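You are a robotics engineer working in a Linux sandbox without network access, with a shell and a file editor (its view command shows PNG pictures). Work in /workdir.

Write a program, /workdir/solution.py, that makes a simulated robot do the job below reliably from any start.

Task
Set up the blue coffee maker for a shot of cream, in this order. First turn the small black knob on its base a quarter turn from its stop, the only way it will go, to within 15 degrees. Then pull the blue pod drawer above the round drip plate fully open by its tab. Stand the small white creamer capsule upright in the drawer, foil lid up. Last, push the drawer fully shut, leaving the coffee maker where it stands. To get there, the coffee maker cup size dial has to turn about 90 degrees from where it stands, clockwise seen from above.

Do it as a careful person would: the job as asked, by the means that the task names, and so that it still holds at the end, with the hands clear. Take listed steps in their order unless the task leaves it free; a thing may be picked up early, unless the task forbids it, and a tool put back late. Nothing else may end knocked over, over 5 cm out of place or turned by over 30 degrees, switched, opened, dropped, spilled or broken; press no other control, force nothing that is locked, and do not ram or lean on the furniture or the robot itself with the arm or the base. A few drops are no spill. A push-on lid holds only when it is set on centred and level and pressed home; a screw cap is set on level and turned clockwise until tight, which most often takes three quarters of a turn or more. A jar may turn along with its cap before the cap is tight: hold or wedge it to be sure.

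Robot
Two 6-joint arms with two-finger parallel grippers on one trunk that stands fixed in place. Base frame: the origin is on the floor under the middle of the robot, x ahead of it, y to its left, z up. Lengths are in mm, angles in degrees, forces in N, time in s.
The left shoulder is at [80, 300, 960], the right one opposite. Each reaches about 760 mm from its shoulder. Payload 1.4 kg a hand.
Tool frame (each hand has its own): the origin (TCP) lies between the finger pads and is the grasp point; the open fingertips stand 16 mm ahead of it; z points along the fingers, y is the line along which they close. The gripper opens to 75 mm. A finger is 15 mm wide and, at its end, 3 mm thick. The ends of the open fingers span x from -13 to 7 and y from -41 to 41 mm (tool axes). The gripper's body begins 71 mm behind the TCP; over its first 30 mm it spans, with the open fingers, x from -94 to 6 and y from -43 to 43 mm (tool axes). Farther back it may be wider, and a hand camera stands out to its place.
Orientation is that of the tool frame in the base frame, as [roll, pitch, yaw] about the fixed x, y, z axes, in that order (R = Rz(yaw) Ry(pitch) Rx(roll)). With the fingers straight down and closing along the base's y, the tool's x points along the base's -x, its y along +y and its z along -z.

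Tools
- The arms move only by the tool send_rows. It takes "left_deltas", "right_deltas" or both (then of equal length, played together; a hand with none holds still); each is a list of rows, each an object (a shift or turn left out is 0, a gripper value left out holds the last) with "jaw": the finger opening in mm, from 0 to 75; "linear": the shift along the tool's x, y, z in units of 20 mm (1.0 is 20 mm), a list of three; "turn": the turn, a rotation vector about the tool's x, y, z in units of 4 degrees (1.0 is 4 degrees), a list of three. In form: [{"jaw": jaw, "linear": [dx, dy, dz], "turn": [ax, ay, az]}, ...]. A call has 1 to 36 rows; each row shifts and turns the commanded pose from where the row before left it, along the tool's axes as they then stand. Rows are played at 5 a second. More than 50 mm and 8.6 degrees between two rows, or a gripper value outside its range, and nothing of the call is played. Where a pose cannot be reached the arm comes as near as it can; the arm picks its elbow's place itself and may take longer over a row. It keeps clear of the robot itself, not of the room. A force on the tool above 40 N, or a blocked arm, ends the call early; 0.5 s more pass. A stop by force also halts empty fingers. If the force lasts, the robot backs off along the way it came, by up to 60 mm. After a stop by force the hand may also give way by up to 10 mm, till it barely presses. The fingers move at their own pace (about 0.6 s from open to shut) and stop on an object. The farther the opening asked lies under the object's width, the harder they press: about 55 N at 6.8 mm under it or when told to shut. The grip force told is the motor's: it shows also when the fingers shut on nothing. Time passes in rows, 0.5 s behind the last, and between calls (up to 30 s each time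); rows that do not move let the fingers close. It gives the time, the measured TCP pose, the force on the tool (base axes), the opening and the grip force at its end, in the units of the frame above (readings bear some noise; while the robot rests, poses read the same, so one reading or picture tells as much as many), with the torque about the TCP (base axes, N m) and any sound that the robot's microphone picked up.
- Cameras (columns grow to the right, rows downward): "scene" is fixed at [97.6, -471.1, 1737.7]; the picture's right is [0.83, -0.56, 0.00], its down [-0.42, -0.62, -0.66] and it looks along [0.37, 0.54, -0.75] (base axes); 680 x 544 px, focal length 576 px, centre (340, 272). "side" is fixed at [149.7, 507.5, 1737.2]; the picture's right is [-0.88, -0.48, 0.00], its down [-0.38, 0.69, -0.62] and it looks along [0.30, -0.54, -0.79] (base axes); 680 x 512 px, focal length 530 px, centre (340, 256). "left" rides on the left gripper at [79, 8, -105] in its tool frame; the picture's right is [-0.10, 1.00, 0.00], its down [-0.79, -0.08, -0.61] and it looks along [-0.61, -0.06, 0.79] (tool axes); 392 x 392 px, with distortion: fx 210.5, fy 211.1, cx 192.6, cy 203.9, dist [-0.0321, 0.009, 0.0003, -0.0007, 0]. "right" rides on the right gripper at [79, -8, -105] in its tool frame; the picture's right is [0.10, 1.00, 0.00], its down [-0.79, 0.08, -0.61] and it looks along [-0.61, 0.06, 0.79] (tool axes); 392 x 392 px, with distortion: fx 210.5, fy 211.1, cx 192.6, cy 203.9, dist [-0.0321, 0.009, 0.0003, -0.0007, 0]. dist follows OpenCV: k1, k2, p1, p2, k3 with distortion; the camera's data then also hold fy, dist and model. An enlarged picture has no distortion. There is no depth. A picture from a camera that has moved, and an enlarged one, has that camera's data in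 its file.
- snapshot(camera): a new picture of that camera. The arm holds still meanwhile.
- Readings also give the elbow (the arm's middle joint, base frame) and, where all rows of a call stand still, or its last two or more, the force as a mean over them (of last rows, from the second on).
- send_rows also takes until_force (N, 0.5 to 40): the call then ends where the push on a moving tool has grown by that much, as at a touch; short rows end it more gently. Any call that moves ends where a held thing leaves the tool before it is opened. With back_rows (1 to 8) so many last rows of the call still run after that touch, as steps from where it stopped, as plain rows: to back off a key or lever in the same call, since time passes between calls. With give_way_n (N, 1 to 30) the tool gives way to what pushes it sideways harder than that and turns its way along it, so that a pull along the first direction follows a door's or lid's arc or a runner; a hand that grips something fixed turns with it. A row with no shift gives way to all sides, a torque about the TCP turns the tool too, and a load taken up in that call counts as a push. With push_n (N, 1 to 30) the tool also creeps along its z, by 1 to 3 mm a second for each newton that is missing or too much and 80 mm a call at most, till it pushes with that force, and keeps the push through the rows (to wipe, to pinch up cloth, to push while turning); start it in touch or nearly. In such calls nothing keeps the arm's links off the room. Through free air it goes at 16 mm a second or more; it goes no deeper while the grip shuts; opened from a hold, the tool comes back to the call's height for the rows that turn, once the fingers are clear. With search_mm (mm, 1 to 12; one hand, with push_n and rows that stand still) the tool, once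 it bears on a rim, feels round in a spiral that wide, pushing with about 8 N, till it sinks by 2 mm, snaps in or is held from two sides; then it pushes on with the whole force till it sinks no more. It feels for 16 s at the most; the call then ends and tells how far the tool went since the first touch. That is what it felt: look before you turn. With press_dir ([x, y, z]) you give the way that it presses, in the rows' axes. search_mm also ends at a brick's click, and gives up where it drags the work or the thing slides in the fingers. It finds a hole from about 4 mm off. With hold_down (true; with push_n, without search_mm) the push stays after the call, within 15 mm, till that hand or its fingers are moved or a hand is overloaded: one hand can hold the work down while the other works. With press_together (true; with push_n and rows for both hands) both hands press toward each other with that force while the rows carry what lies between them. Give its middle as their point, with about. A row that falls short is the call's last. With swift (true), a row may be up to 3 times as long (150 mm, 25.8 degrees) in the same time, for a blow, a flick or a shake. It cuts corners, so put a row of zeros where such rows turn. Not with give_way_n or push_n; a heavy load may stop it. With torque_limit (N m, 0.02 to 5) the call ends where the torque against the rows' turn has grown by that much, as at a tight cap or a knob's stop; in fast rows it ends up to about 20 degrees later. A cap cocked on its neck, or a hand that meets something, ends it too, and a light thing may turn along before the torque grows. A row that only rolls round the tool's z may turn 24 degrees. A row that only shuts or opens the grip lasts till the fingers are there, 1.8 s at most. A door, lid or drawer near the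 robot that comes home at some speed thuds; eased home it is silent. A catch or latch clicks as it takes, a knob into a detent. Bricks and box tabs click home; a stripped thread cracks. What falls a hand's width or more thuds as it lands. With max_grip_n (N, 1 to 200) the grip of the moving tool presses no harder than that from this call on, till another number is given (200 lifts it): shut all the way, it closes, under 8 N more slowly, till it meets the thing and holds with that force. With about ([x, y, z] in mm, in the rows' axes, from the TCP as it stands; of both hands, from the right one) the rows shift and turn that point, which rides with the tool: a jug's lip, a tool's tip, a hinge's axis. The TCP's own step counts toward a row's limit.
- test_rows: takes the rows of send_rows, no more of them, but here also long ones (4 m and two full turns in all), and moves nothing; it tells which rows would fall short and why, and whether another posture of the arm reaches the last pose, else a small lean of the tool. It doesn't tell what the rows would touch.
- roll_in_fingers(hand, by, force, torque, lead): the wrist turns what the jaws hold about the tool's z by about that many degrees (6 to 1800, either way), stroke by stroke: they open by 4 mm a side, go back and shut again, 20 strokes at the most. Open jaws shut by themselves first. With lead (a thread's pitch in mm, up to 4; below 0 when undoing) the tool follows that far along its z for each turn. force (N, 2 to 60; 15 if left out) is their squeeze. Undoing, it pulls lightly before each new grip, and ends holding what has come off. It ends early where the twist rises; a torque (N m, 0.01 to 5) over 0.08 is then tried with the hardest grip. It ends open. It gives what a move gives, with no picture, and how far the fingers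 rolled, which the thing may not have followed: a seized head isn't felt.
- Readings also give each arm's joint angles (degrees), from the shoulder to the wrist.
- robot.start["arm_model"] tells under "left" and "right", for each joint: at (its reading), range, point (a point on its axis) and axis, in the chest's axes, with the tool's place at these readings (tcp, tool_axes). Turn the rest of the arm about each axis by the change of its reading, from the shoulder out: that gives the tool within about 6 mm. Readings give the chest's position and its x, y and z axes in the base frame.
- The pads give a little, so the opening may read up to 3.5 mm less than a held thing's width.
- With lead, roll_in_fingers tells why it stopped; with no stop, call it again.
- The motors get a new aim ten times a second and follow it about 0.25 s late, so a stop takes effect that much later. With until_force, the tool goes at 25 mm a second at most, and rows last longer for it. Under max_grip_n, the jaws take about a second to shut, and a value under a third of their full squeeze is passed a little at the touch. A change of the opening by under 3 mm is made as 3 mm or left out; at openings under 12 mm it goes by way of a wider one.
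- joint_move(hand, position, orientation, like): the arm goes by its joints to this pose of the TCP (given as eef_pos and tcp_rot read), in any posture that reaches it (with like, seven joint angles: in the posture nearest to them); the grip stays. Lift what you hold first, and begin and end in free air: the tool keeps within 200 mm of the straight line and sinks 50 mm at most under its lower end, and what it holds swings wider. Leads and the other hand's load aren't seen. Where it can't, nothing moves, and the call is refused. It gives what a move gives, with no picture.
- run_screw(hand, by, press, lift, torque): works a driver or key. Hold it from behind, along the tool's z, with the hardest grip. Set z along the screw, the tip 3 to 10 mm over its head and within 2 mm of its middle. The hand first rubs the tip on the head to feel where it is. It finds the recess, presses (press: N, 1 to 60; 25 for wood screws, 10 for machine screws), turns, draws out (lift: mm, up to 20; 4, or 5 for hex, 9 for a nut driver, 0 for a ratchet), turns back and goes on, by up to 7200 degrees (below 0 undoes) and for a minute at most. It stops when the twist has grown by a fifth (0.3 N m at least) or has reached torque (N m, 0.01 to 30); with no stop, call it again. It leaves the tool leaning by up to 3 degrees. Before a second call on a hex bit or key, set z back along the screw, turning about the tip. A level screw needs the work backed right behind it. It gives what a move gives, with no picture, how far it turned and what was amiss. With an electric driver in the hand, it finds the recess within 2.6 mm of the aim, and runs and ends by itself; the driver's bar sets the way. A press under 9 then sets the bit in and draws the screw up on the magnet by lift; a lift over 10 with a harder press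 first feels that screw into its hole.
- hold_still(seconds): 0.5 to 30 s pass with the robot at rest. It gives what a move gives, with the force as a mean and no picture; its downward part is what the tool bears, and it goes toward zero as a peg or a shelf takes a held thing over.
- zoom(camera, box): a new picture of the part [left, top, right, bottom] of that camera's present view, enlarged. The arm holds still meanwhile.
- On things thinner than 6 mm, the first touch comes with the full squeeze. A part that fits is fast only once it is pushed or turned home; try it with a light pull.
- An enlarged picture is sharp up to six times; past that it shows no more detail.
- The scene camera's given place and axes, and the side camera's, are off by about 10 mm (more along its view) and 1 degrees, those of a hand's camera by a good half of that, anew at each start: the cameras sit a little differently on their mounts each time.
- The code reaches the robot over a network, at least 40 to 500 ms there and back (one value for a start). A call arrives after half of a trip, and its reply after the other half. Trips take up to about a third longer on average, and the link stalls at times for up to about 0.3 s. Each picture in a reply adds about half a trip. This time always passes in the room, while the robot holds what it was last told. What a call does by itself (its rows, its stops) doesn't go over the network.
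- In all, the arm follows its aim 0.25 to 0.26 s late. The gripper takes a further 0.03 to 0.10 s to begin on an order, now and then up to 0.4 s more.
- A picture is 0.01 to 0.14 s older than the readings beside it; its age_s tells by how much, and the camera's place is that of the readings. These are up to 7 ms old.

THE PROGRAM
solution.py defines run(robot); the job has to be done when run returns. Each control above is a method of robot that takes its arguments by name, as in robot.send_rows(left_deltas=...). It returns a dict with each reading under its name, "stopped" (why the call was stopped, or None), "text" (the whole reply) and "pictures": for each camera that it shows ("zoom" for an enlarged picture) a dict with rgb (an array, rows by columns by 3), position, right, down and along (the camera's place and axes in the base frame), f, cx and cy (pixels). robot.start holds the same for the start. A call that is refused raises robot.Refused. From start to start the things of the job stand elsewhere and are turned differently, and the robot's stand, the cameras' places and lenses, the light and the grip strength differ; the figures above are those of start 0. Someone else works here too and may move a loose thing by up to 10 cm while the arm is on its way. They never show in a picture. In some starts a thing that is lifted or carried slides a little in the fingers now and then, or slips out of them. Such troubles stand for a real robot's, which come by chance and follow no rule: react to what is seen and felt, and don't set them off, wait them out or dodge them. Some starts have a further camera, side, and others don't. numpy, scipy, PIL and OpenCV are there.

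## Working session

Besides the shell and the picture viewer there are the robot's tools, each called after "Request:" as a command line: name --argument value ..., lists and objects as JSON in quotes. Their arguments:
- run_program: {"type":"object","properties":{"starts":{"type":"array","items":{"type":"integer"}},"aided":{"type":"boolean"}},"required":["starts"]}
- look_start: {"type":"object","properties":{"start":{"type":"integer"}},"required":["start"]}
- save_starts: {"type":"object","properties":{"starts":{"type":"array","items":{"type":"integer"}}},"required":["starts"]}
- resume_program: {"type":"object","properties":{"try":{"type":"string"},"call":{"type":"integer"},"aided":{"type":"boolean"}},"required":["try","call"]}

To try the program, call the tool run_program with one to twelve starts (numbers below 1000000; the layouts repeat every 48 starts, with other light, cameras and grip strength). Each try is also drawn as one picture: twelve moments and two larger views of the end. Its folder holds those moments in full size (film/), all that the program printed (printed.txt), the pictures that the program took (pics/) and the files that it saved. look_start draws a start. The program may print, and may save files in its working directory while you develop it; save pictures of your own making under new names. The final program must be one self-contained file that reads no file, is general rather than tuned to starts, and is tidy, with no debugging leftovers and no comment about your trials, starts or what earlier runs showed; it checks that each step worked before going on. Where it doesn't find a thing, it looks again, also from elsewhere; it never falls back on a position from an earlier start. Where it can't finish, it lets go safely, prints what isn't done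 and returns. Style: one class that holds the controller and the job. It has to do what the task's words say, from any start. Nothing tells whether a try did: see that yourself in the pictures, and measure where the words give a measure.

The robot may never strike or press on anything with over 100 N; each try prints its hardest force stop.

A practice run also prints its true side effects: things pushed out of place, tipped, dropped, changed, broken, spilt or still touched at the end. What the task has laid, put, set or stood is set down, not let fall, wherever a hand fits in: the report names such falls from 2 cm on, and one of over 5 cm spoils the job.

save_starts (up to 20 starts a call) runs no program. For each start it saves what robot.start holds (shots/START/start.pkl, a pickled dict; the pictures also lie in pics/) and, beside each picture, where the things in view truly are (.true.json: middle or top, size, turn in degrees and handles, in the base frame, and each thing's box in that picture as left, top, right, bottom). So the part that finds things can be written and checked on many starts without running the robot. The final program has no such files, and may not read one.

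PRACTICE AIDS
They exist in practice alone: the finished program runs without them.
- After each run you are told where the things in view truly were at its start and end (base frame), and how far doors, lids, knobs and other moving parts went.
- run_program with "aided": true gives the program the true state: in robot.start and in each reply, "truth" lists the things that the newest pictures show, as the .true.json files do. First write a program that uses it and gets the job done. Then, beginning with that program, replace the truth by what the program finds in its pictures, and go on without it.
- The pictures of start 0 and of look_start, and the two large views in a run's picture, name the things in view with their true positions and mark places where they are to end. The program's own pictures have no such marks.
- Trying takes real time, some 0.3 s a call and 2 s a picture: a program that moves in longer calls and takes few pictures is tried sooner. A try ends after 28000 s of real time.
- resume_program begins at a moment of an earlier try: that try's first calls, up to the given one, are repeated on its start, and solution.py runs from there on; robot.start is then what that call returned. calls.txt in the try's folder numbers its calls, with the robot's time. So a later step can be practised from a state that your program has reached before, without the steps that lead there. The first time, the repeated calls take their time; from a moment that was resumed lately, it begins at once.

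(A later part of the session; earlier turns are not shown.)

Request:
run_program --starts '[92,300,301,455,610,777,2048,3333,4100,9001,12346,65000]'

```text
start 92: the program ran to its end; ended at 202 s after 148 calls; force stops 0; side effects: none; picture: runs/030_start92/film.png
truly, at the start (base frame, mm): coffee maker cup size dial middle [569.0, 149.0, 997.0], turned to 0.0 degrees (shut 0.0, open 120.0); coffee maker pod drawer middle [610.0, 108.0, 1119.0], slid to 0.0 (shut 0.0, open 95.0); plain creamer cup middle [666.0, -29.0, 962.0], turned 130.0 degrees; sideboard drawer middle [581.0, 305.0, 804.0], slid to 0.0 (shut 0.0, open 254.0); silicone bar mat middle [625.0, 325.0, 951.0], turned 0.0 degrees; coffee maker brew button middle [559.0, 76.0, 989.0], slid to -0.0 (shut 0.0, open 3.0); mug middle [589.0, 550.0, 1002.0], turned 0.0 degrees; mug middle [695.0, 432.0, 1001.0], turned -75.0 degrees
truly, at the end (base frame, mm): coffee maker cup size dial middle [569.0, 149.0, 997.0], turned to 90.3 degrees (shut 0.0, open 120.0); coffee maker pod drawer middle [610.0, 108.0, 1119.0], slid to 0.0 (shut 0.0, open 95.0); plain creamer cup middle [629.0, 108.0, 1124.0], turned 132.0 degrees; sideboard drawer middle [581.0, 305.0, 804.0], slid to 0.0 (shut 0.0, open 254.0); silicone bar mat middle [625.0, 325.0, 951.0], turned 0.0 degrees; coffee maker brew button middle [559.0, 76.0, 989.0], slid to -0.0 (shut 0.0, open 3.0); mug middle [589.0, 550.0, 1002.0], turned 0.0 degrees; mug middle [695.0, 432.0, 1001.0], turned -75.0 degrees
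truly, parts that move: coffee maker cup size dial turns from 0 (shut) to 120 (open) degrees: 0 at the start, 0 to 90.3 on the way, 90.3 at the end; coffee maker pod drawer slides from 0 (shut) to 95 (open) mm: 0 at the start, 0 to 95 on the way, 0 at the end; sideboard drawer slides from 0 (shut) to 254 (open) mm: 0 at the start, 0 to 0 on the way, 0 at the end; coffee maker brew button slides from 0 (shut) to 3 (open) mm: -0 at the start, -0 to -0 on the way, -0 at the end; coffee maker water lid turns from 0 (shut) to 100 (open) degrees: -0 at the start, -0 to -0 on the way, -0 at the end; air conditioner front grille turns from 0 (shut) to 85 (open) degrees: -0 at the start, -0 to -0 on the way, -0 at the end

start 300: the program ran to its end; ended at 190 s after 142 calls; force stops 0; side effects: none; picture: runs/030_start300/film.png
truly, at the start (base frame, mm): coffee maker cup size dial middle [619.0, 49.0, 997.0], turned to 0.0 degrees (shut 0.0, open 120.0); coffee maker pod drawer middle [660.0, 8.0, 1119.0], slid to 0.0 (shut 0.0, open 95.0); plain creamer cup middle [630.0, -120.0, 962.0], turned -93.0 degrees; sideboard drawer middle [631.0, 205.0, 804.0], slid to 0.0 (shut 0.0, open 254.0); mug middle [639.0, 450.0, 1002.0], turned 0.0 degrees; silicone bar mat middle [675.0, 225.0, 951.0], turned 0.0 degrees; coffee maker brew button middle [609.0, -24.0, 989.0], slid to -0.0 (shut 0.0, open 3.0); mug middle [745.0, 332.0, 1001.0], turned -75.0 degrees; quail figurine middle [733.0, 550.0, 1025.0], turned 170.0 degrees
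truly, at the end (base frame, mm): coffee maker cup size dial middle [619.0, 49.0, 997.0], turned to 89.2 degrees (shut 0.0, open 120.0); coffee maker pod drawer middle [660.0, 8.0, 1119.0], slid to 0.0 (shut 0.0, open 95.0); plain creamer cup middle [682.0, 3.0, 1124.0], turned -94.0 degrees; sideboard drawer middle [631.0, 205.0, 804.0], slid to 0.0 (shut 0.0, open 254.0); mug middle [639.0, 450.0, 1002.0], turned 0.0 degrees; silicone bar mat middle [675.0, 225.0, 951.0], turned 0.0 degrees; coffee maker brew button middle [609.0, -24.0, 989.0], slid to -0.0 (shut 0.0, open 3.0); mug middle [745.0, 332.0, 1001.0], turned -75.0 degrees; quail figurine middle [733.0, 550.0, 1025.0], turned 170.0 degrees
truly, parts that move: coffee maker cup size dial turns from 0 (shut) to 120 (open) degrees: 0 at the start, 0 to 89.2 on the way, 89.2 at the end; coffee maker pod drawer slides from 0 (shut) to 95 (open) mm: 0 at the start, 0 to 95 on the way, 0 at the end; sideboard drawer slides from 0 (shut) to 254 (open) mm: 0 at the start, 0 to 0 on the way, 0 at the end; coffee maker brew button slides from 0 (shut) to 3 (open) mm: -0 at the start, -0 to -0 on the way, -0 at the end; coffee maker water lid turns from 0 (shut) to 100 (open) degrees: -0 at the start, -0 to -0 on the way, -0 at the end; air conditioner front grille turns from 0 (shut) to 85 (open) degrees: -0 at the start, -0 to -0 on the way, -0 at the end

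start 301: the program ran to its end; ended at 180 s after 129 calls; force stops 0; side effects: none; picture: runs/030_start301/film.png
truly, at the start (base frame, mm): coffee maker cup size dial middle [569.0, 49.0, 997.0], turned to 0.0 degrees (shut 0.0, open 120.0); coffee maker pod drawer middle [610.0, 8.0, 1119.0], slid to 0.0 (shut 0.0, open 95.0); plain creamer cup middle [683.0, -149.0, 962.0], turned 133.0 degrees; sideboard drawer middle [581.0, 205.0, 804.0], slid to 0.0 (shut 0.0, open 254.0); mug middle [589.0, 450.0, 1002.0], turned 0.0 degrees; silicone bar mat middle [625.0, 225.0, 951.0], turned 0.0 degrees; coffee maker brew button middle [559.0, -24.0, 989.0], slid to -0.0 (shut 0.0, open 3.0); mug middle [695.0, 332.0, 1001.0], turned -75.0 degrees; coffee maker middle [641.0, 4.0, 1088.0], turned -97.0 degrees
truly, at the end (base frame, mm): coffee maker cup size dial middle [569.0, 49.0, 997.0], turned to 90.3 degrees (shut 0.0, open 120.0); coffee maker pod drawer middle [610.0, 8.0, 1119.0], slid to 0.0 (shut 0.0, open 95.0); plain creamer cup middle [623.0, 4.0, 1124.0], turned 116.0 degrees; sideboard drawer middle [581.0, 205.0, 804.0], slid to 0.0 (shut 0.0, open 254.0); mug middle [589.0, 450.0, 1002.0], turned 0.0 degrees; silicone bar mat middle [625.0, 225.0, 951.0], turned 0.0 degrees; coffee maker brew button middle [559.0, -25.0, 989.0], slid to -0.0 (shut 0.0, open 3.0); mug middle [695.0, 332.0, 1001.0], turned -75.0 degrees; coffee maker middle [641.0, 4.0, 1088.0], turned -97.0 degrees
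truly, parts that move: coffee maker cup size dial turns from 0 (shut) to 120 (open) degrees: 0 at the start, 0 to 90.3 on the way, 90.3 at the end; coffee maker pod drawer slides from 0 (shut) to 95 (open) mm: 0 at the start, 0 to 95 on the way, 0 at the end; sideboard drawer slides from 0 (shut) to 254 (open) mm: 0 at the start, 0 to 0 on the way, 0 at the end; coffee maker brew button slides from 0 (shut) to 3 (open) mm: -0 at the start, -0 to -0 on the way, -0 at the end; coffee maker water lid turns from 0 (shut) to 100 (open) degrees: -0 at the start, -0 to -0 on the way, -0 at the end; air conditioner front grille turns from 0 (shut) to 85 (open) degrees: -0 at the start, -0 to -0 on the way, -0 at the end

start 455: the program ran to its end; ended at 222 s after 153 calls; force stops 0; side effects: none; picture: runs/030_start455/film.png
truly, at the start (base frame, mm): coffee maker cup size dial middle [569.0, 99.0, 997.0], turned to 0.0 degrees (shut 0.0, open 120.0); coffee maker pod drawer middle [610.0, 58.0, 1119.0], slid to 0.0 (shut 0.0, open 95.0); plain creamer cup middle [557.0, -62.0, 962.0], turned -10.0 degrees; sideboard drawer middle [581.0, 255.0, 804.0], slid to 0.0 (shut 0.0, open 254.0); silicone bar mat middle [625.0, 275.0, 951.0], turned 0.0 degrees; mug middle [589.0, 500.0, 1002.0], turned 0.0 degrees; coffee maker brew button middle [559.0, 26.0, 989.0], slid to -0.0 (shut 0.0, open 3.0); mug middle [695.0, 382.0, 1001.0], turned -75.0 degrees
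truly, at the end (base frame, mm): coffee maker cup size dial middle [569.0, 100.0, 997.0], turned to 90.8 degrees (shut 0.0, open 120.0); coffee maker pod drawer middle [610.0, 58.0, 1119.0], slid to 0.0 (shut 0.0, open 95.0); plain creamer cup middle [631.0, 53.0, 1124.0], turned -12.0 degrees; sideboard drawer middle [581.0, 255.0, 804.0], slid to 0.0 (shut 0.0, open 254.0); silicone bar mat middle [625.0, 275.0, 951.0], turned 0.0 degrees; mug middle [589.0, 500.0, 1002.0], turned 0.0 degrees; coffee maker brew button middle [559.0, 26.0, 989.0], slid to -0.0 (shut 0.0, open 3.0); mug middle [695.0, 382.0, 1001.0], turned -75.0 degrees
truly, parts that move: coffee maker cup size dial turns from 0 (shut) to 120 (open) degrees: 0 at the start, 0 to 90.8 on the way, 90.8 at the end; coffee maker pod drawer slides from 0 (shut) to 95 (open) mm: 0 at the start, 0 to 95 on the way, 0 at the end; sideboard drawer slides from 0 (shut) to 254 (open) mm: 0 at the start, 0 to 0 on the way, 0 at the end; coffee maker brew button slides from 0 (shut) to 3 (open) mm: -0 at the start, -0 to -0 on the way, -0 at the end; coffee maker water lid turns from 0 (shut) to 100 (open) degrees: -0 at the start, -0 to -0 on the way, -0 at the end; air conditioner front grille turns from 0 (shut) to 85 (open) degrees: -0 at the start, -0 to -0 on the way, -0 at the end

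start 610: the program ran to its end; ended at 217 s after 165 calls; force stops 0; side effects: none; picture: runs/030_start610/film.png
truly, at the start (base frame, mm): coffee maker cup size dial middle [619.0, 99.0, 997.0], turned to 0.0 degrees (shut 0.0, open 120.0); coffee maker pod drawer middle [660.0, 58.0, 1119.0], slid to 0.0 (shut 0.0, open 95.0); plain creamer cup middle [706.0, -103.0, 962.0], turned 165.0 degrees; sideboard drawer middle [631.0, 255.0, 804.0], slid to 0.0 (shut 0.0, open 254.0); silicone bar mat middle [675.0, 275.0, 951.0], turned 0.0 degrees; mug middle [639.0, 500.0, 1002.0], turned 0.0 degrees; coffee maker brew button middle [609.0, 26.0, 989.0], slid to -0.0 (shut 0.0, open 3.0); mug middle [745.0, 382.0, 1001.0], turned -75.0 degrees; coffee maker middle [691.0, 54.0, 1088.0], turned -97.0 degrees
truly, at the end (base frame, mm): coffee maker cup size dial middle [619.0, 100.0, 997.0], turned to 90.3 degrees (shut 0.0, open 120.0); coffee maker pod drawer middle [660.0, 58.0, 1119.0], slid to 0.0 (shut 0.0, open 95.0); plain creamer cup middle [677.0, 57.0, 1124.0], turned 179.0 degrees; sideboard drawer middle [631.0, 255.0, 804.0], slid to 0.0 (shut 0.0, open 254.0); silicone bar mat middle [675.0, 275.0, 951.0], turned 0.0 degrees; mug middle [639.0, 500.0, 1002.0], turned 0.0 degrees; coffee maker brew button middle [608.0, 27.0, 989.0], slid to -0.0 (shut 0.0, open 3.0); mug middle [745.0, 382.0, 1001.0], turned -75.0 degrees
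truly, parts that move: coffee maker cup size dial turns from 0 (shut) to 120 (open) degrees: 0 at the start, 0 to 90.3 on the way, 90.3 at the end; coffee maker pod drawer slides from 0 (shut) to 95 (open) mm: 0 at the start, 0 to 95 on the way, 0 at the end; sideboard drawer slides from 0 (shut) to 254 (open) mm: 0 at the start, 0 to 0 on the way, 0 at the end; coffee maker brew button slides from 0 (shut) to 3 (open) mm: -0 at the start, -0 to -0 on the way, -0 at the end; coffee maker water lid turns from 0 (shut) to 100 (open) degrees: -0 at the start, -0 to -0 on the way, -0 at the end; air conditioner front grille turns from 0 (shut) to 85 (open) degrees: -0 at the start, -0 to -0 on the way, -0 at the end

start 777: the program ran to its end; ended at 216 s after 137 calls; force stops 0; side effects: none; picture: runs/030_start777/film.png
truly, at the start (base frame, mm): coffee maker cup size dial middle [619.0, 49.0, 997.0], turned to 0.0 degrees (shut 0.0, open 120.0); coffee maker pod drawer middle [660.0, 8.0, 1119.0], slid to 0.0 (shut 0.0, open 95.0); plain creamer cup middle [615.0, -127.0, 962.0], turned -86.0 degrees; sideboard drawer middle [631.0, 205.0, 804.0], slid to 0.0 (shut 0.0, open 254.0); silicone bar mat middle [675.0, 225.0, 951.0], turned 0.0 degrees; mug middle [639.0, 450.0, 1002.0], turned 0.0 degrees; coffee maker brew button middle [609.0, -24.0, 989.0], slid to -0.0 (shut 0.0, open 3.0); mug middle [745.0, 332.0, 1001.0], turned -75.0 degrees; quail figurine middle [733.0, 550.0, 1025.0], turned 170.0 degrees
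truly, at the end (base frame, mm): coffee maker cup size dial middle [619.0, 49.0, 997.0], turned to 90.8 degrees (shut 0.0, open 120.0); coffee maker pod drawer middle [660.0, 8.0, 1119.0], slid to 0.0 (shut 0.0, open 95.0); plain creamer cup middle [676.0, 6.0, 1124.0], turned -108.0 degrees; sideboard drawer middle [631.0, 205.0, 804.0], slid to 0.0 (shut 0.0, open 254.0); silicone bar mat middle [675.0, 225.0, 951.0], turned 0.0 degrees; mug middle [639.0, 450.0, 1002.0], turned 0.0 degrees; coffee maker brew button middle [609.0, -24.0, 989.0], slid to -0.0 (shut 0.0, open 3.0); mug middle [745.0, 332.0, 1001.0], turned -75.0 degrees; quail figurine middle [733.0, 550.0, 1025.0], turned 170.0 degrees
truly, parts that move: coffee maker cup size dial turns from 0 (shut) to 120 (open) degrees: 0 at the start, 0 to 90.8 on the way, 90.8 at the end; coffee maker pod drawer slides from 0 (shut) to 95 (open) mm: 0 at the start, 0 to 94.7 on the way, 0 at the end; sideboard drawer slides from 0 (shut) to 254 (open) mm: 0 at the start, 0 to 0 on the way, 0 at the end; coffee maker brew button slides from 0 (shut) to 3 (open) mm: -0 at the start, -0 to -0 on the way, -0 at the end; coffee maker water lid turns from 0 (shut) to 100 (open) degrees: -0 at the start, -0 to -0 on the way, -0 at the end; air conditioner front grille turns from 0 (shut) to 85 (open) degrees: -0 at the start, -0 to -0 on the way, -0 at the end

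start 2048: the program ran to its end; ended at 307 s after 207 calls; force stops 0; side effects: none; picture: runs/030_start2048/film.png
truly, at the start (base frame, mm): coffee maker cup size dial middle [669.0, 99.0, 997.0], turned to 0.0 degrees (shut 0.0, open 120.0); coffee maker pod drawer middle [710.0, 58.0, 1119.0], slid to 0.0 (shut 0.0, open 95.0); plain creamer cup middle [698.0, -79.0, 962.0], turned 131.0 degrees; sideboard drawer middle [681.0, 255.0, 804.0], slid to 0.0 (shut 0.0, open 254.0); silicone bar mat middle [725.0, 275.0, 951.0], turned 0.0 degrees; mug middle [689.0, 500.0, 1002.0], turned 0.0 degrees; coffee maker brew button middle [659.0, 26.0, 989.0], slid to -0.0 (shut 0.0, open 3.0); mug middle [795.0, 382.0, 1001.0], turned -75.0 degrees
truly, at the end (base frame, mm): coffee maker cup size dial middle [669.0, 99.0, 997.0], turned to 89.8 degrees (shut 0.0, open 120.0); coffee maker pod drawer middle [710.0, 58.0, 1119.0], slid to 0.0 (shut 0.0, open 95.0); plain creamer cup middle [730.0, 55.0, 1124.0], turned 175.0 degrees; sideboard drawer middle [681.0, 255.0, 804.0], slid to 0.0 (shut 0.0, open 254.0); silicone bar mat middle [725.0, 275.0, 951.0], turned 0.0 degrees; mug middle [689.0, 500.0, 1002.0], turned 0.0 degrees; coffee maker brew button middle [659.0, 26.0, 989.0], slid to -0.0 (shut 0.0, open 3.0); mug middle [795.0, 382.0, 1001.0], turned -75.0 degrees
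truly, parts that move: coffee maker cup size dial turns from 0 (shut) to 120 (open) degrees: 0 at the start, 0 to 89.8 on the way, 89.8 at the end; coffee maker pod drawer slides from 0 (shut) to 95 (open) mm: 0 at the start, 0 to 95 on the way, 0 at the end; sideboard drawer slides from 0 (shut) to 254 (open) mm: 0 at the start, 0 to 0 on the way, 0 at the end; coffee maker brew button slides from 0 (shut) to 3 (open) mm: -0 at the start, -0 to -0 on the way, -0 at the end; coffee maker water lid turns from 0 (shut) to 100 (open) degrees: -0 at the start, -0 to -0 on the way, -0 at the end; air conditioner front grille turns from 0 (shut) to 85 (open) degrees: -0 at the start, -0 to -0 on the way, -0 at the end

start 3333: the program ran to its end; ended at 215 s after 136 calls; force stops 0; side effects: none; picture: runs/030_start3333/film.png
truly, at the start (base frame, mm): coffee maker cup size dial middle [569.0, 49.0, 997.0], turned to 0.0 degrees (shut 0.0, open 120.0); coffee maker pod drawer middle [610.0, 8.0, 1119.0], slid to 0.0 (shut 0.0, open 95.0); plain creamer cup middle [678.0, -153.0, 962.0], turned 90.0 degrees; sideboard drawer middle [581.0, 205.0, 804.0], slid to 0.0 (shut 0.0, open 254.0); mug middle [589.0, 450.0, 1002.0], turned 0.0 degrees; coffee maker brew button middle [559.0, -24.0, 989.0], slid to -0.0 (shut 0.0, open 3.0); silicone bar mat middle [625.0, 225.0, 951.0], turned 0.0 degrees; mug middle [695.0, 332.0, 1001.0], turned -75.0 degrees; coffee maker middle [641.0, 4.0, 1088.0], turned -97.0 degrees
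truly, at the end (base frame, mm): coffee maker cup size dial middle [569.0, 49.0, 997.0], turned to 90.3 degrees (shut 0.0, open 120.0); coffee maker pod drawer middle [610.0, 8.0, 1119.0], slid to 0.0 (shut 0.0, open 95.0); plain creamer cup middle [630.0, 3.0, 1124.0], turned 70.0 degrees; sideboard drawer middle [581.0, 205.0, 804.0], slid to 0.0 (shut 0.0, open 254.0); mug middle [589.0, 450.0, 1002.0], turned 0.0 degrees; coffee maker brew button middle [559.0, -24.0, 989.0], slid to -0.0 (shut 0.0, open 3.0); silicone bar mat middle [625.0, 225.0, 951.0], turned 0.0 degrees; mug middle [695.0, 332.0, 1001.0], turned -75.0 degrees; coffee maker middle [641.0, 4.0, 1088.0], turned -97.0 degrees
truly, parts that move: coffee maker cup size dial turns from 0 (shut) to 120 (open) degrees: 0 at the start, 0 to 90.3 on the way, 90.3 at the end; coffee maker pod drawer slides from 0 (shut) to 95 (open) mm: 0 at the start, 0 to 95 on the way, 0 at the end; sideboard drawer slides from 0 (shut) to 254 (open) mm: 0 at the start, 0 to 0 on the way, 0 at the end; coffee maker brew button slides from 0 (shut) to 3 (open) mm: -0 at the start, -0 to -0 on the way, -0 at the end; coffee maker water lid turns from 0 (shut) to 100 (open) degrees: -0 at the start, -0 to -0 on the way, -0 at the end; air conditioner front grille turns from 0 (shut) to 85 (open) degrees: -0 at the start, -0 to -0 on the way, -0 at the end

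start 4100: the program ran to its end; ended at 178 s after 132 calls; force stops 0; side effects: none; picture: runs/030_start4100/film.png
truly, at the start (base frame, mm): coffee maker cup size dial middle [619.0, 149.0, 997.0], turned to 0.0 degrees (shut 0.0, open 120.0); coffee maker pod drawer middle [660.0, 108.0, 1119.0], slid to 0.0 (shut 0.0, open 95.0); plain creamer cup middle [610.0, -43.0, 962.0], turned 152.0 degrees; sideboard drawer middle [631.0, 305.0, 804.0], slid to 0.0 (shut 0.0, open 254.0); silicone bar mat middle [675.0, 325.0, 951.0], turned 0.0 degrees; coffee maker brew button middle [609.0, 76.0, 989.0], slid to -0.0 (shut 0.0, open 3.0); mug middle [639.0, 550.0, 1002.0], turned 0.0 degrees; mug middle [745.0, 432.0, 1001.0], turned -75.0 degrees; coffee maker middle [691.0, 104.0, 1088.0], turned -97.0 degrees
truly, at the end (base frame, mm): coffee maker cup size dial middle [619.0, 150.0, 997.0], turned to 90.0 degrees (shut 0.0, open 120.0); coffee maker pod drawer middle [660.0, 108.0, 1119.0], slid to 0.0 (shut 0.0, open 95.0); plain creamer cup middle [678.0, 106.0, 1124.0], turned 163.0 degrees; sideboard drawer middle [631.0, 305.0, 804.0], slid to 0.0 (shut 0.0, open 254.0); silicone bar mat middle [675.0, 325.0, 951.0], turned 0.0 degrees; coffee maker brew button middle [609.0, 77.0, 989.0], slid to -0.0 (shut 0.0, open 3.0); mug middle [639.0, 550.0, 1002.0], turned 0.0 degrees; mug middle [745.0, 432.0, 1001.0], turned -75.0 degrees; coffee maker middle [691.0, 104.0, 1088.0], turned -97.0 degrees
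truly, parts that move: coffee maker cup size dial turns from 0 (shut) to 120 (open) degrees: 0 at the start, 0 to 90 on the way, 90 at the end; coffee maker pod drawer slides from 0 (shut) to 95 (open) mm: 0 at the start, 0 to 95 on the way, 0 at the end; sideboard drawer slides from 0 (shut) to 254 (open) mm: 0 at the start, 0 to 0 on the way, 0 at the end; coffee maker brew button slides from 0 (shut) to 3 (open) mm: -0 at the start, -0 to -0 on the way, -0 at the end; coffee maker water lid turns from 0 (shut) to 100 (open) degrees: -0 at the start, -0 to -0 on the way, -0 at the end; air conditioner front grille turns from 0 (shut) to 85 (open) degrees: -0 at the start, -0 to -0 on the way, -0 at the end

start 9001: the program ran to its end; ended at 247 s after 160 calls; force stops 0; side effects: none; picture: runs/030_start9001/film.png
truly, at the start (base frame, mm): coffee maker cup size dial middle [669.0, 99.0, 997.0], turned to 0.0 degrees (shut 0.0, open 120.0); coffee maker pod drawer middle [710.0, 58.0, 1119.0], slid to 0.0 (shut 0.0, open 95.0); plain creamer cup middle [682.0, -109.0, 962.0], turned 175.0 degrees; sideboard drawer middle [681.0, 255.0, 804.0], slid to 0.0 (shut 0.0, open 254.0); silicone bar mat middle [725.0, 275.0, 951.0], turned 0.0 degrees; mug middle [689.0, 500.0, 1002.0], turned 0.0 degrees; coffee maker brew button middle [659.0, 26.0, 989.0], slid to -0.0 (shut 0.0, open 3.0); mug middle [795.0, 382.0, 1001.0], turned -75.0 degrees
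truly, at the end (base frame, mm): coffee maker cup size dial middle [669.0, 99.0, 997.0], turned to 90.6 degrees (shut 0.0, open 120.0); coffee maker pod drawer middle [710.0, 58.0, 1119.0], slid to 0.0 (shut 0.0, open 95.0); plain creamer cup middle [729.0, 58.0, 1124.0], turned -155.0 degrees; sideboard drawer middle [681.0, 255.0, 804.0], slid to 0.0 (shut 0.0, open 254.0); silicone bar mat middle [725.0, 275.0, 951.0], turned 0.0 degrees; mug middle [689.0, 500.0, 1002.0], turned 0.0 degrees; coffee maker brew button middle [658.0, 26.0, 989.0], slid to -0.0 (shut 0.0, open 3.0); mug middle [795.0, 382.0, 1001.0], turned -75.0 degrees
truly, parts that move: coffee maker cup size dial turns from 0 (shut) to 120 (open) degrees: 0 at the start, 0 to 90.6 on the way, 90.6 at the end; coffee maker pod drawer slides from 0 (shut) to 95 (open) mm: 0 at the start, 0 to 95 on the way, 0 at the end; sideboard drawer slides from 0 (shut) to 254 (open) mm: 0 at the start, 0 to 0 on the way, 0 at the end; coffee maker brew button slides from 0 (shut) to 3 (open) mm: -0 at the start, -0 to -0 on the way, -0 at the end; coffee maker water lid turns from 0 (shut) to 100 (open) degrees: -0 at the start, -0 to -0 on the way, -0 at the end; air conditioner front grille turns from 0 (shut) to 85 (open) degrees: -0 at the start, -0 to -0 on the way, -0 at the end

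start 12346: the program ran to its end; ended at 233 s after 138 calls; force stops 0; side effects: none; picture: runs/030_start12346/film.png
truly, at the start (base frame, mm): coffee maker cup size dial middle [569.0, 49.0, 997.0], turned to 0.0 degrees (shut 0.0, open 120.0); coffee maker pod drawer middle [610.0, 8.0, 1119.0], slid to 0.0 (shut 0.0, open 95.0); plain creamer cup middle [561.0, -124.0, 962.0], turned 66.0 degrees; sideboard drawer middle [581.0, 205.0, 804.0], slid to 0.0 (shut 0.0, open 254.0); mug middle [589.0, 450.0, 1002.0], turned 0.0 degrees; silicone bar mat middle [625.0, 225.0, 951.0], turned 0.0 degrees; coffee maker brew button middle [559.0, -24.0, 989.0], slid to -0.0 (shut 0.0, open 3.0); mug middle [695.0, 332.0, 1001.0], turned -75.0 degrees; coffee maker middle [641.0, 4.0, 1088.0], turned -97.0 degrees
truly, at the end (base frame, mm): coffee maker cup size dial middle [569.0, 49.0, 997.0], turned to 90.0 degrees (shut 0.0, open 120.0); coffee maker pod drawer middle [610.0, 8.0, 1119.0], slid to 0.0 (shut 0.0, open 95.0); plain creamer cup middle [629.0, 7.0, 1124.0], turned 41.0 degrees; sideboard drawer middle [581.0, 205.0, 804.0], slid to 0.0 (shut 0.0, open 254.0); mug middle [589.0, 450.0, 1002.0], turned 0.0 degrees; silicone bar mat middle [625.0, 225.0, 951.0], turned 0.0 degrees; coffee maker brew button middle [559.0, -24.0, 989.0], slid to -0.0 (shut 0.0, open 3.0); mug middle [695.0, 332.0, 1001.0], turned -75.0 degrees; coffee maker middle [641.0, 4.0, 1088.0], turned -97.0 degrees
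truly, parts that move: coffee maker cup size dial turns from 0 (shut) to 120 (open) degrees: 0 at the start, 0 to 90 on the way, 90 at the end; coffee maker pod drawer slides from 0 (shut) to 95 (open) mm: 0 at the start, 0 to 95 on the way, 0 at the end; sideboard drawer slides from 0 (shut) to 254 (open) mm: 0 at the start, 0 to 0 on the way, 0 at the end; coffee maker brew button slides from 0 (shut) to 3 (open) mm: -0 at the start, -0 to -0 on the way, -0 at the end; coffee maker water lid turns from 0 (shut) to 100 (open) degrees: -0 at the start, -0 to -0 on the way, -0 at the end; air conditioner front grille turns from 0 (shut) to 85 (open) degrees: -0 at the start, -0 to -0 on the way, -0 at the end

start 65000: the program ran to its end; ended at 212 s after 142 calls; force stops 0; side effects: none; picture: runs/030_start65000/film.png
truly, at the start (base frame, mm): coffee maker cup size dial middle [619.0, 49.0, 997.0], turned to 0.0 degrees (shut 0.0, open 120.0); coffee maker pod drawer middle [660.0, 8.0, 1119.0], slid to 0.0 (shut 0.0, open 95.0); plain creamer cup middle [602.0, -145.0, 962.0], turned 175.0 degrees; sideboard drawer middle [631.0, 205.0, 804.0], slid to 0.0 (shut 0.0, open 254.0); mug middle [639.0, 450.0, 1002.0], turned 0.0 degrees; silicone bar mat middle [675.0, 225.0, 951.0], turned 0.0 degrees; coffee maker brew button middle [609.0, -24.0, 989.0], slid to -0.0 (shut 0.0, open 3.0); mug middle [745.0, 332.0, 1001.0], turned -75.0 degrees; quail figurine middle [733.0, 550.0, 1025.0], turned 170.0 degrees
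truly, at the end (base frame, mm): coffee maker cup size dial middle [619.0, 49.0, 997.0], turned to 90.0 degrees (shut 0.0, open 120.0); coffee maker pod drawer middle [660.0, 8.0, 1119.0], slid to 0.0 (shut 0.0, open 95.0); plain creamer cup middle [686.0, 3.0, 1124.0], turned 159.0 degrees; sideboard drawer middle [631.0, 205.0, 804.0], slid to 0.0 (shut 0.0, open 254.0); mug middle [639.0, 450.0, 1002.0], turned 0.0 degrees; silicone bar mat middle [675.0, 225.0, 951.0], turned 0.0 degrees; coffee maker brew button middle [609.0, -24.0, 989.0], slid to -0.0 (shut 0.0, open 3.0); mug middle [745.0, 332.0, 1001.0], turned -75.0 degrees; quail figurine middle [733.0, 550.0, 1025.0], turned 170.0 degrees
truly, parts that move: coffee maker cup size dial turns from 0 (shut) to 120 (open) degrees: 0 at the start, 0 to 90 on the way, 90 at the end; coffee maker pod drawer slides from 0 (shut) to 95 (open) mm: 0 at the start, 0 to 95 on the way, 0 at the end; sideboard drawer slides from 0 (shut) to 254 (open) mm: 0 at the start, 0 to 0 on the way, 0 at the end; coffee maker brew button slides from 0 (shut) to 3 (open) mm: -0 at the start, -0 to -0 on the way, -0 at the end; coffee maker water lid turns from 0 (shut) to 100 (open) degrees: -0 at the start, -0 to -0 on the way, -0 at the end; air conditioner front grille turns from 0 (shut) to 85 (open) degrees: -0 at the start, -0 to -0 on the way, -0 at the end
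```

```bash
cd /workdir && cp solution.py solution_v2.py && cp -r src src_v2 && for d in runs/030_*; do echo "$d: $(wc -c < $d/printed.txt) $(head -c 300 $d/printed.txt)"; done; ls runs/030_start92 runs/030_start92/film
```

```text
runs/030_start12346: 0 
runs/030_start2048: 0 
runs/030_start300: 0 
runs/030_start301: 0 
runs/030_start3333: 0 
runs/030_start4100: 0 
runs/030_start455: 0 
runs/030_start610: 0 
runs/030_start65000: 0 
runs/030_start777: 0 
runs/030_start9001: 0 
runs/030_start92: 0 
runs/030_start92:
calls.txt
film
film.png
pics
printed.txt
solution.py

runs/030_start92/film:
00_0s.png
01_12s.png
02_31s.png
03_43s.png
04_62s.png
05_76s.png
06_96s.png
07_107s.png
08_132s.png
09_149s.png
10_178s.png
11_202s.png
```

View /workdir/runs/030_start2048/film.png

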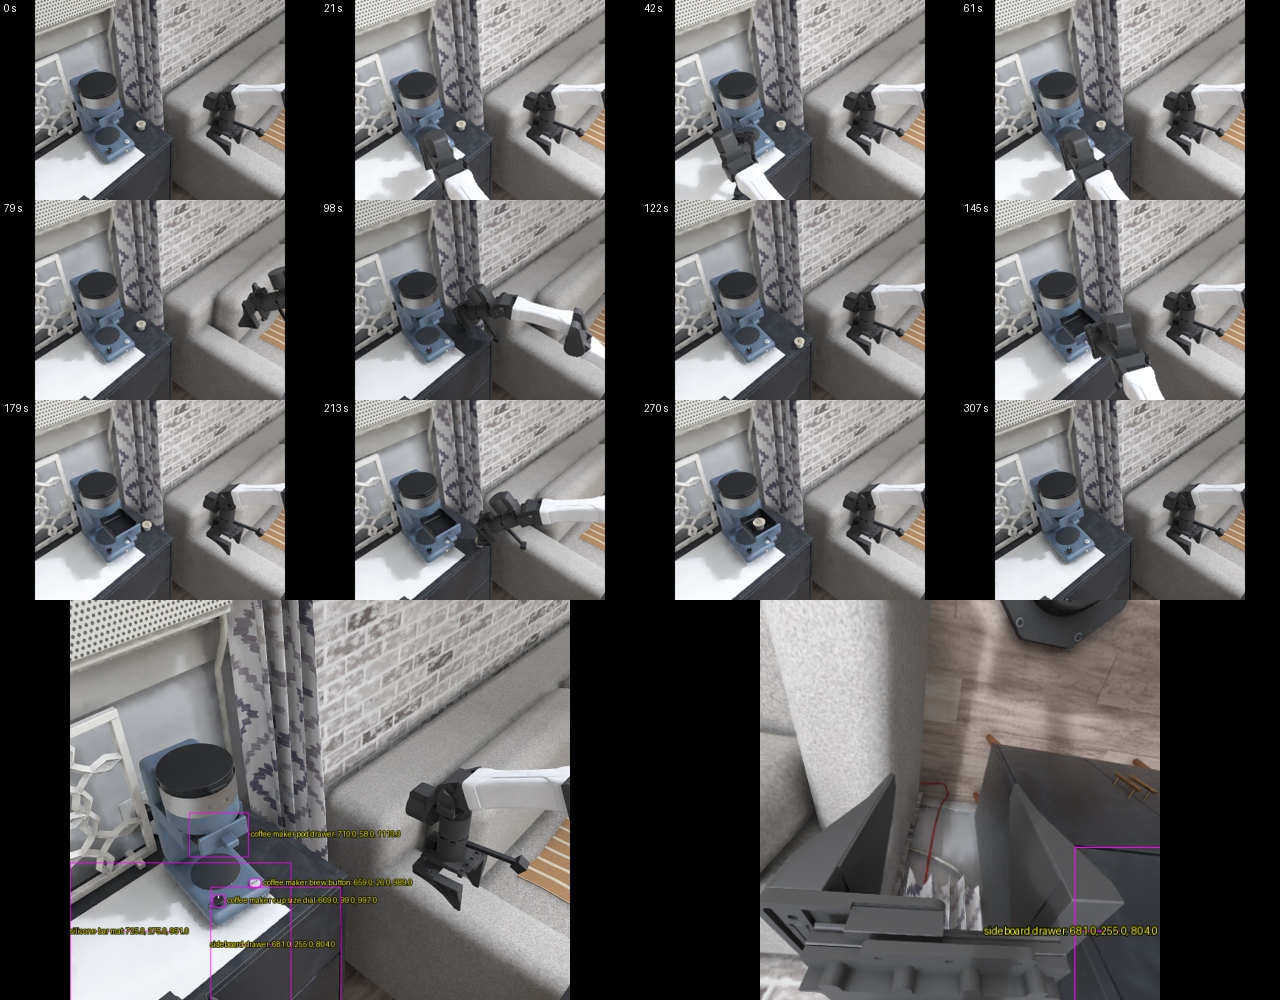

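```bash
cd /workdir && ls runs/030_start92/pics | tail -30 | tr '\n' ' '; echo; tail -32 runs/030_start92/calls.txt | cut -c1-140; cat mo.py
```

```text
138_zoom.json 138_zoom.png 139_zoom.json 139_zoom.png 140_zoom.json 140_zoom.png 142_zoom.json 142_zoom.png 151_zoom.json 151_zoom.png 152_zoom.json 152_zoom.png 153_zoom.json 153_zoom.png 154_zoom.json 154_zoom.png 155_zoom.json 155_zoom.png 156_zoom.json 156_zoom.png 157_zoom.json 157_zoom.png 161_zoom.json 161_zoom.png 172_zoom.json 172_zoom.png 173_zoom.json 173_zoom.png 174_zoom.json 174_zoom.png 
117 157.3 s zoom
118 159.8 s send_rows
119 159.9 s zoom
120 161.3 s send_rows
121 162.3 s send_rows
122 163.0 s send_rows
123 164.4 s send_rows
124 166.6 s send_rows
125 170.2 s send_rows
126 172.8 s send_rows
127 172.9 s zoom
128 173.2 s zoom
129 173.5 s zoom
130 173.6 s zoom
131 173.8 s zoom
132 174.1 s zoom
133 174.4 s zoom
134 177.7 s send_rows
135 180.3 s send_rows
136 180.4 s zoom
137 183.1 s send_rows
138 183.9 s send_rows
139 185.7 s send_rows
140 186.4 s send_rows
141 191.8 s send_rows
142 193.0 s send_rows
143 194.6 s send_rows
144 198.2 s send_rows
145 201.1 s send_rows
146 201.1 s zoom
147 201.4 s zoom
148 201.8 s zoom
import sys,cv2,numpy as np
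# usage: mo.py out cols scale files...
out,cols,sc=sys.argv[1],int(sys.argv[2]),float(sys.argv[3])
ims=[cv2.imread(f) for f in sys.argv[4:]]
ims=[cv2.resize(i,None,fx=sc,fy=sc,interpolation=cv2.INTER_CUBIC if sc>1 else cv2.INTER_AREA) for i in ims]
H=max(i.shape[0] for i in ims);W=max(i.shape[1] for i in ims)
rows=(len(ims)+cols-1)//cols
M=np.zeros((H*rows,W*cols,3),np.uint8)
for k,i in enumerate(ims):
    M[k//cols*H:k//cols*H+i.shape[0],k%cols*W:k%cols*W+i.shape[1]]=i
cv2.imwrite(out,M)
```

```bash
cd /workdir && cat > t32.py <<'EOF'
import sys,glob,re,cv2,numpy as np
# last picture of the last block of >=4 consecutive zooms that is followed by more moves
out=[]
for d in sorted(glob.glob(sys.argv[1])):
    calls=[l.split()[-1] for l in open(d+'/calls.txt') if l.strip() and l[0].isdigit()]
    pics=sorted(glob.glob(d+'/pics/*_zoom.png'),key=lambda f:int(re.findall(r'(\d+)_zoom',f)[0]))
    zi=[i for i,c in enumerate(calls) if c=='zoom']
    assert len(zi)==len(pics),(d,len(zi),len(pics))
    blocks=[]
    for k,i in enumerate(zi):
        if blocks and zi[blocks[-1][-1]]==i-1: blocks[-1].append(k)
        else: blocks.append([k])
    b=[b for b in blocks[:-1] if len(b)>=4][-1]
    n=(len(b)-3)//2 if len(b)>=7 else 1
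    ims=[cv2.resize(cv2.imread(pics[k]),(200,200),interpolation=cv2.INTER_AREA) for k in (b[n],b[n+1])]
    ims.append(cv2.resize(cv2.imread(pics[-1]),(200,200),interpolation=cv2.INTER_AREA))
    im=np.hstack(ims); cv2.putText(im,d.split('start')[-1],(3,16),0,0.55,(0,255,255),2); out.append(im)
if len(out)%2: out.append(out[0]*0)
cv2.imwrite('m.png',np.vstack([np.hstack(out[i:i+2]) for i in range(0,len(out),2)]))
EOF
python3 t32.py 'runs/030_*'
```

```text
(no output)
```

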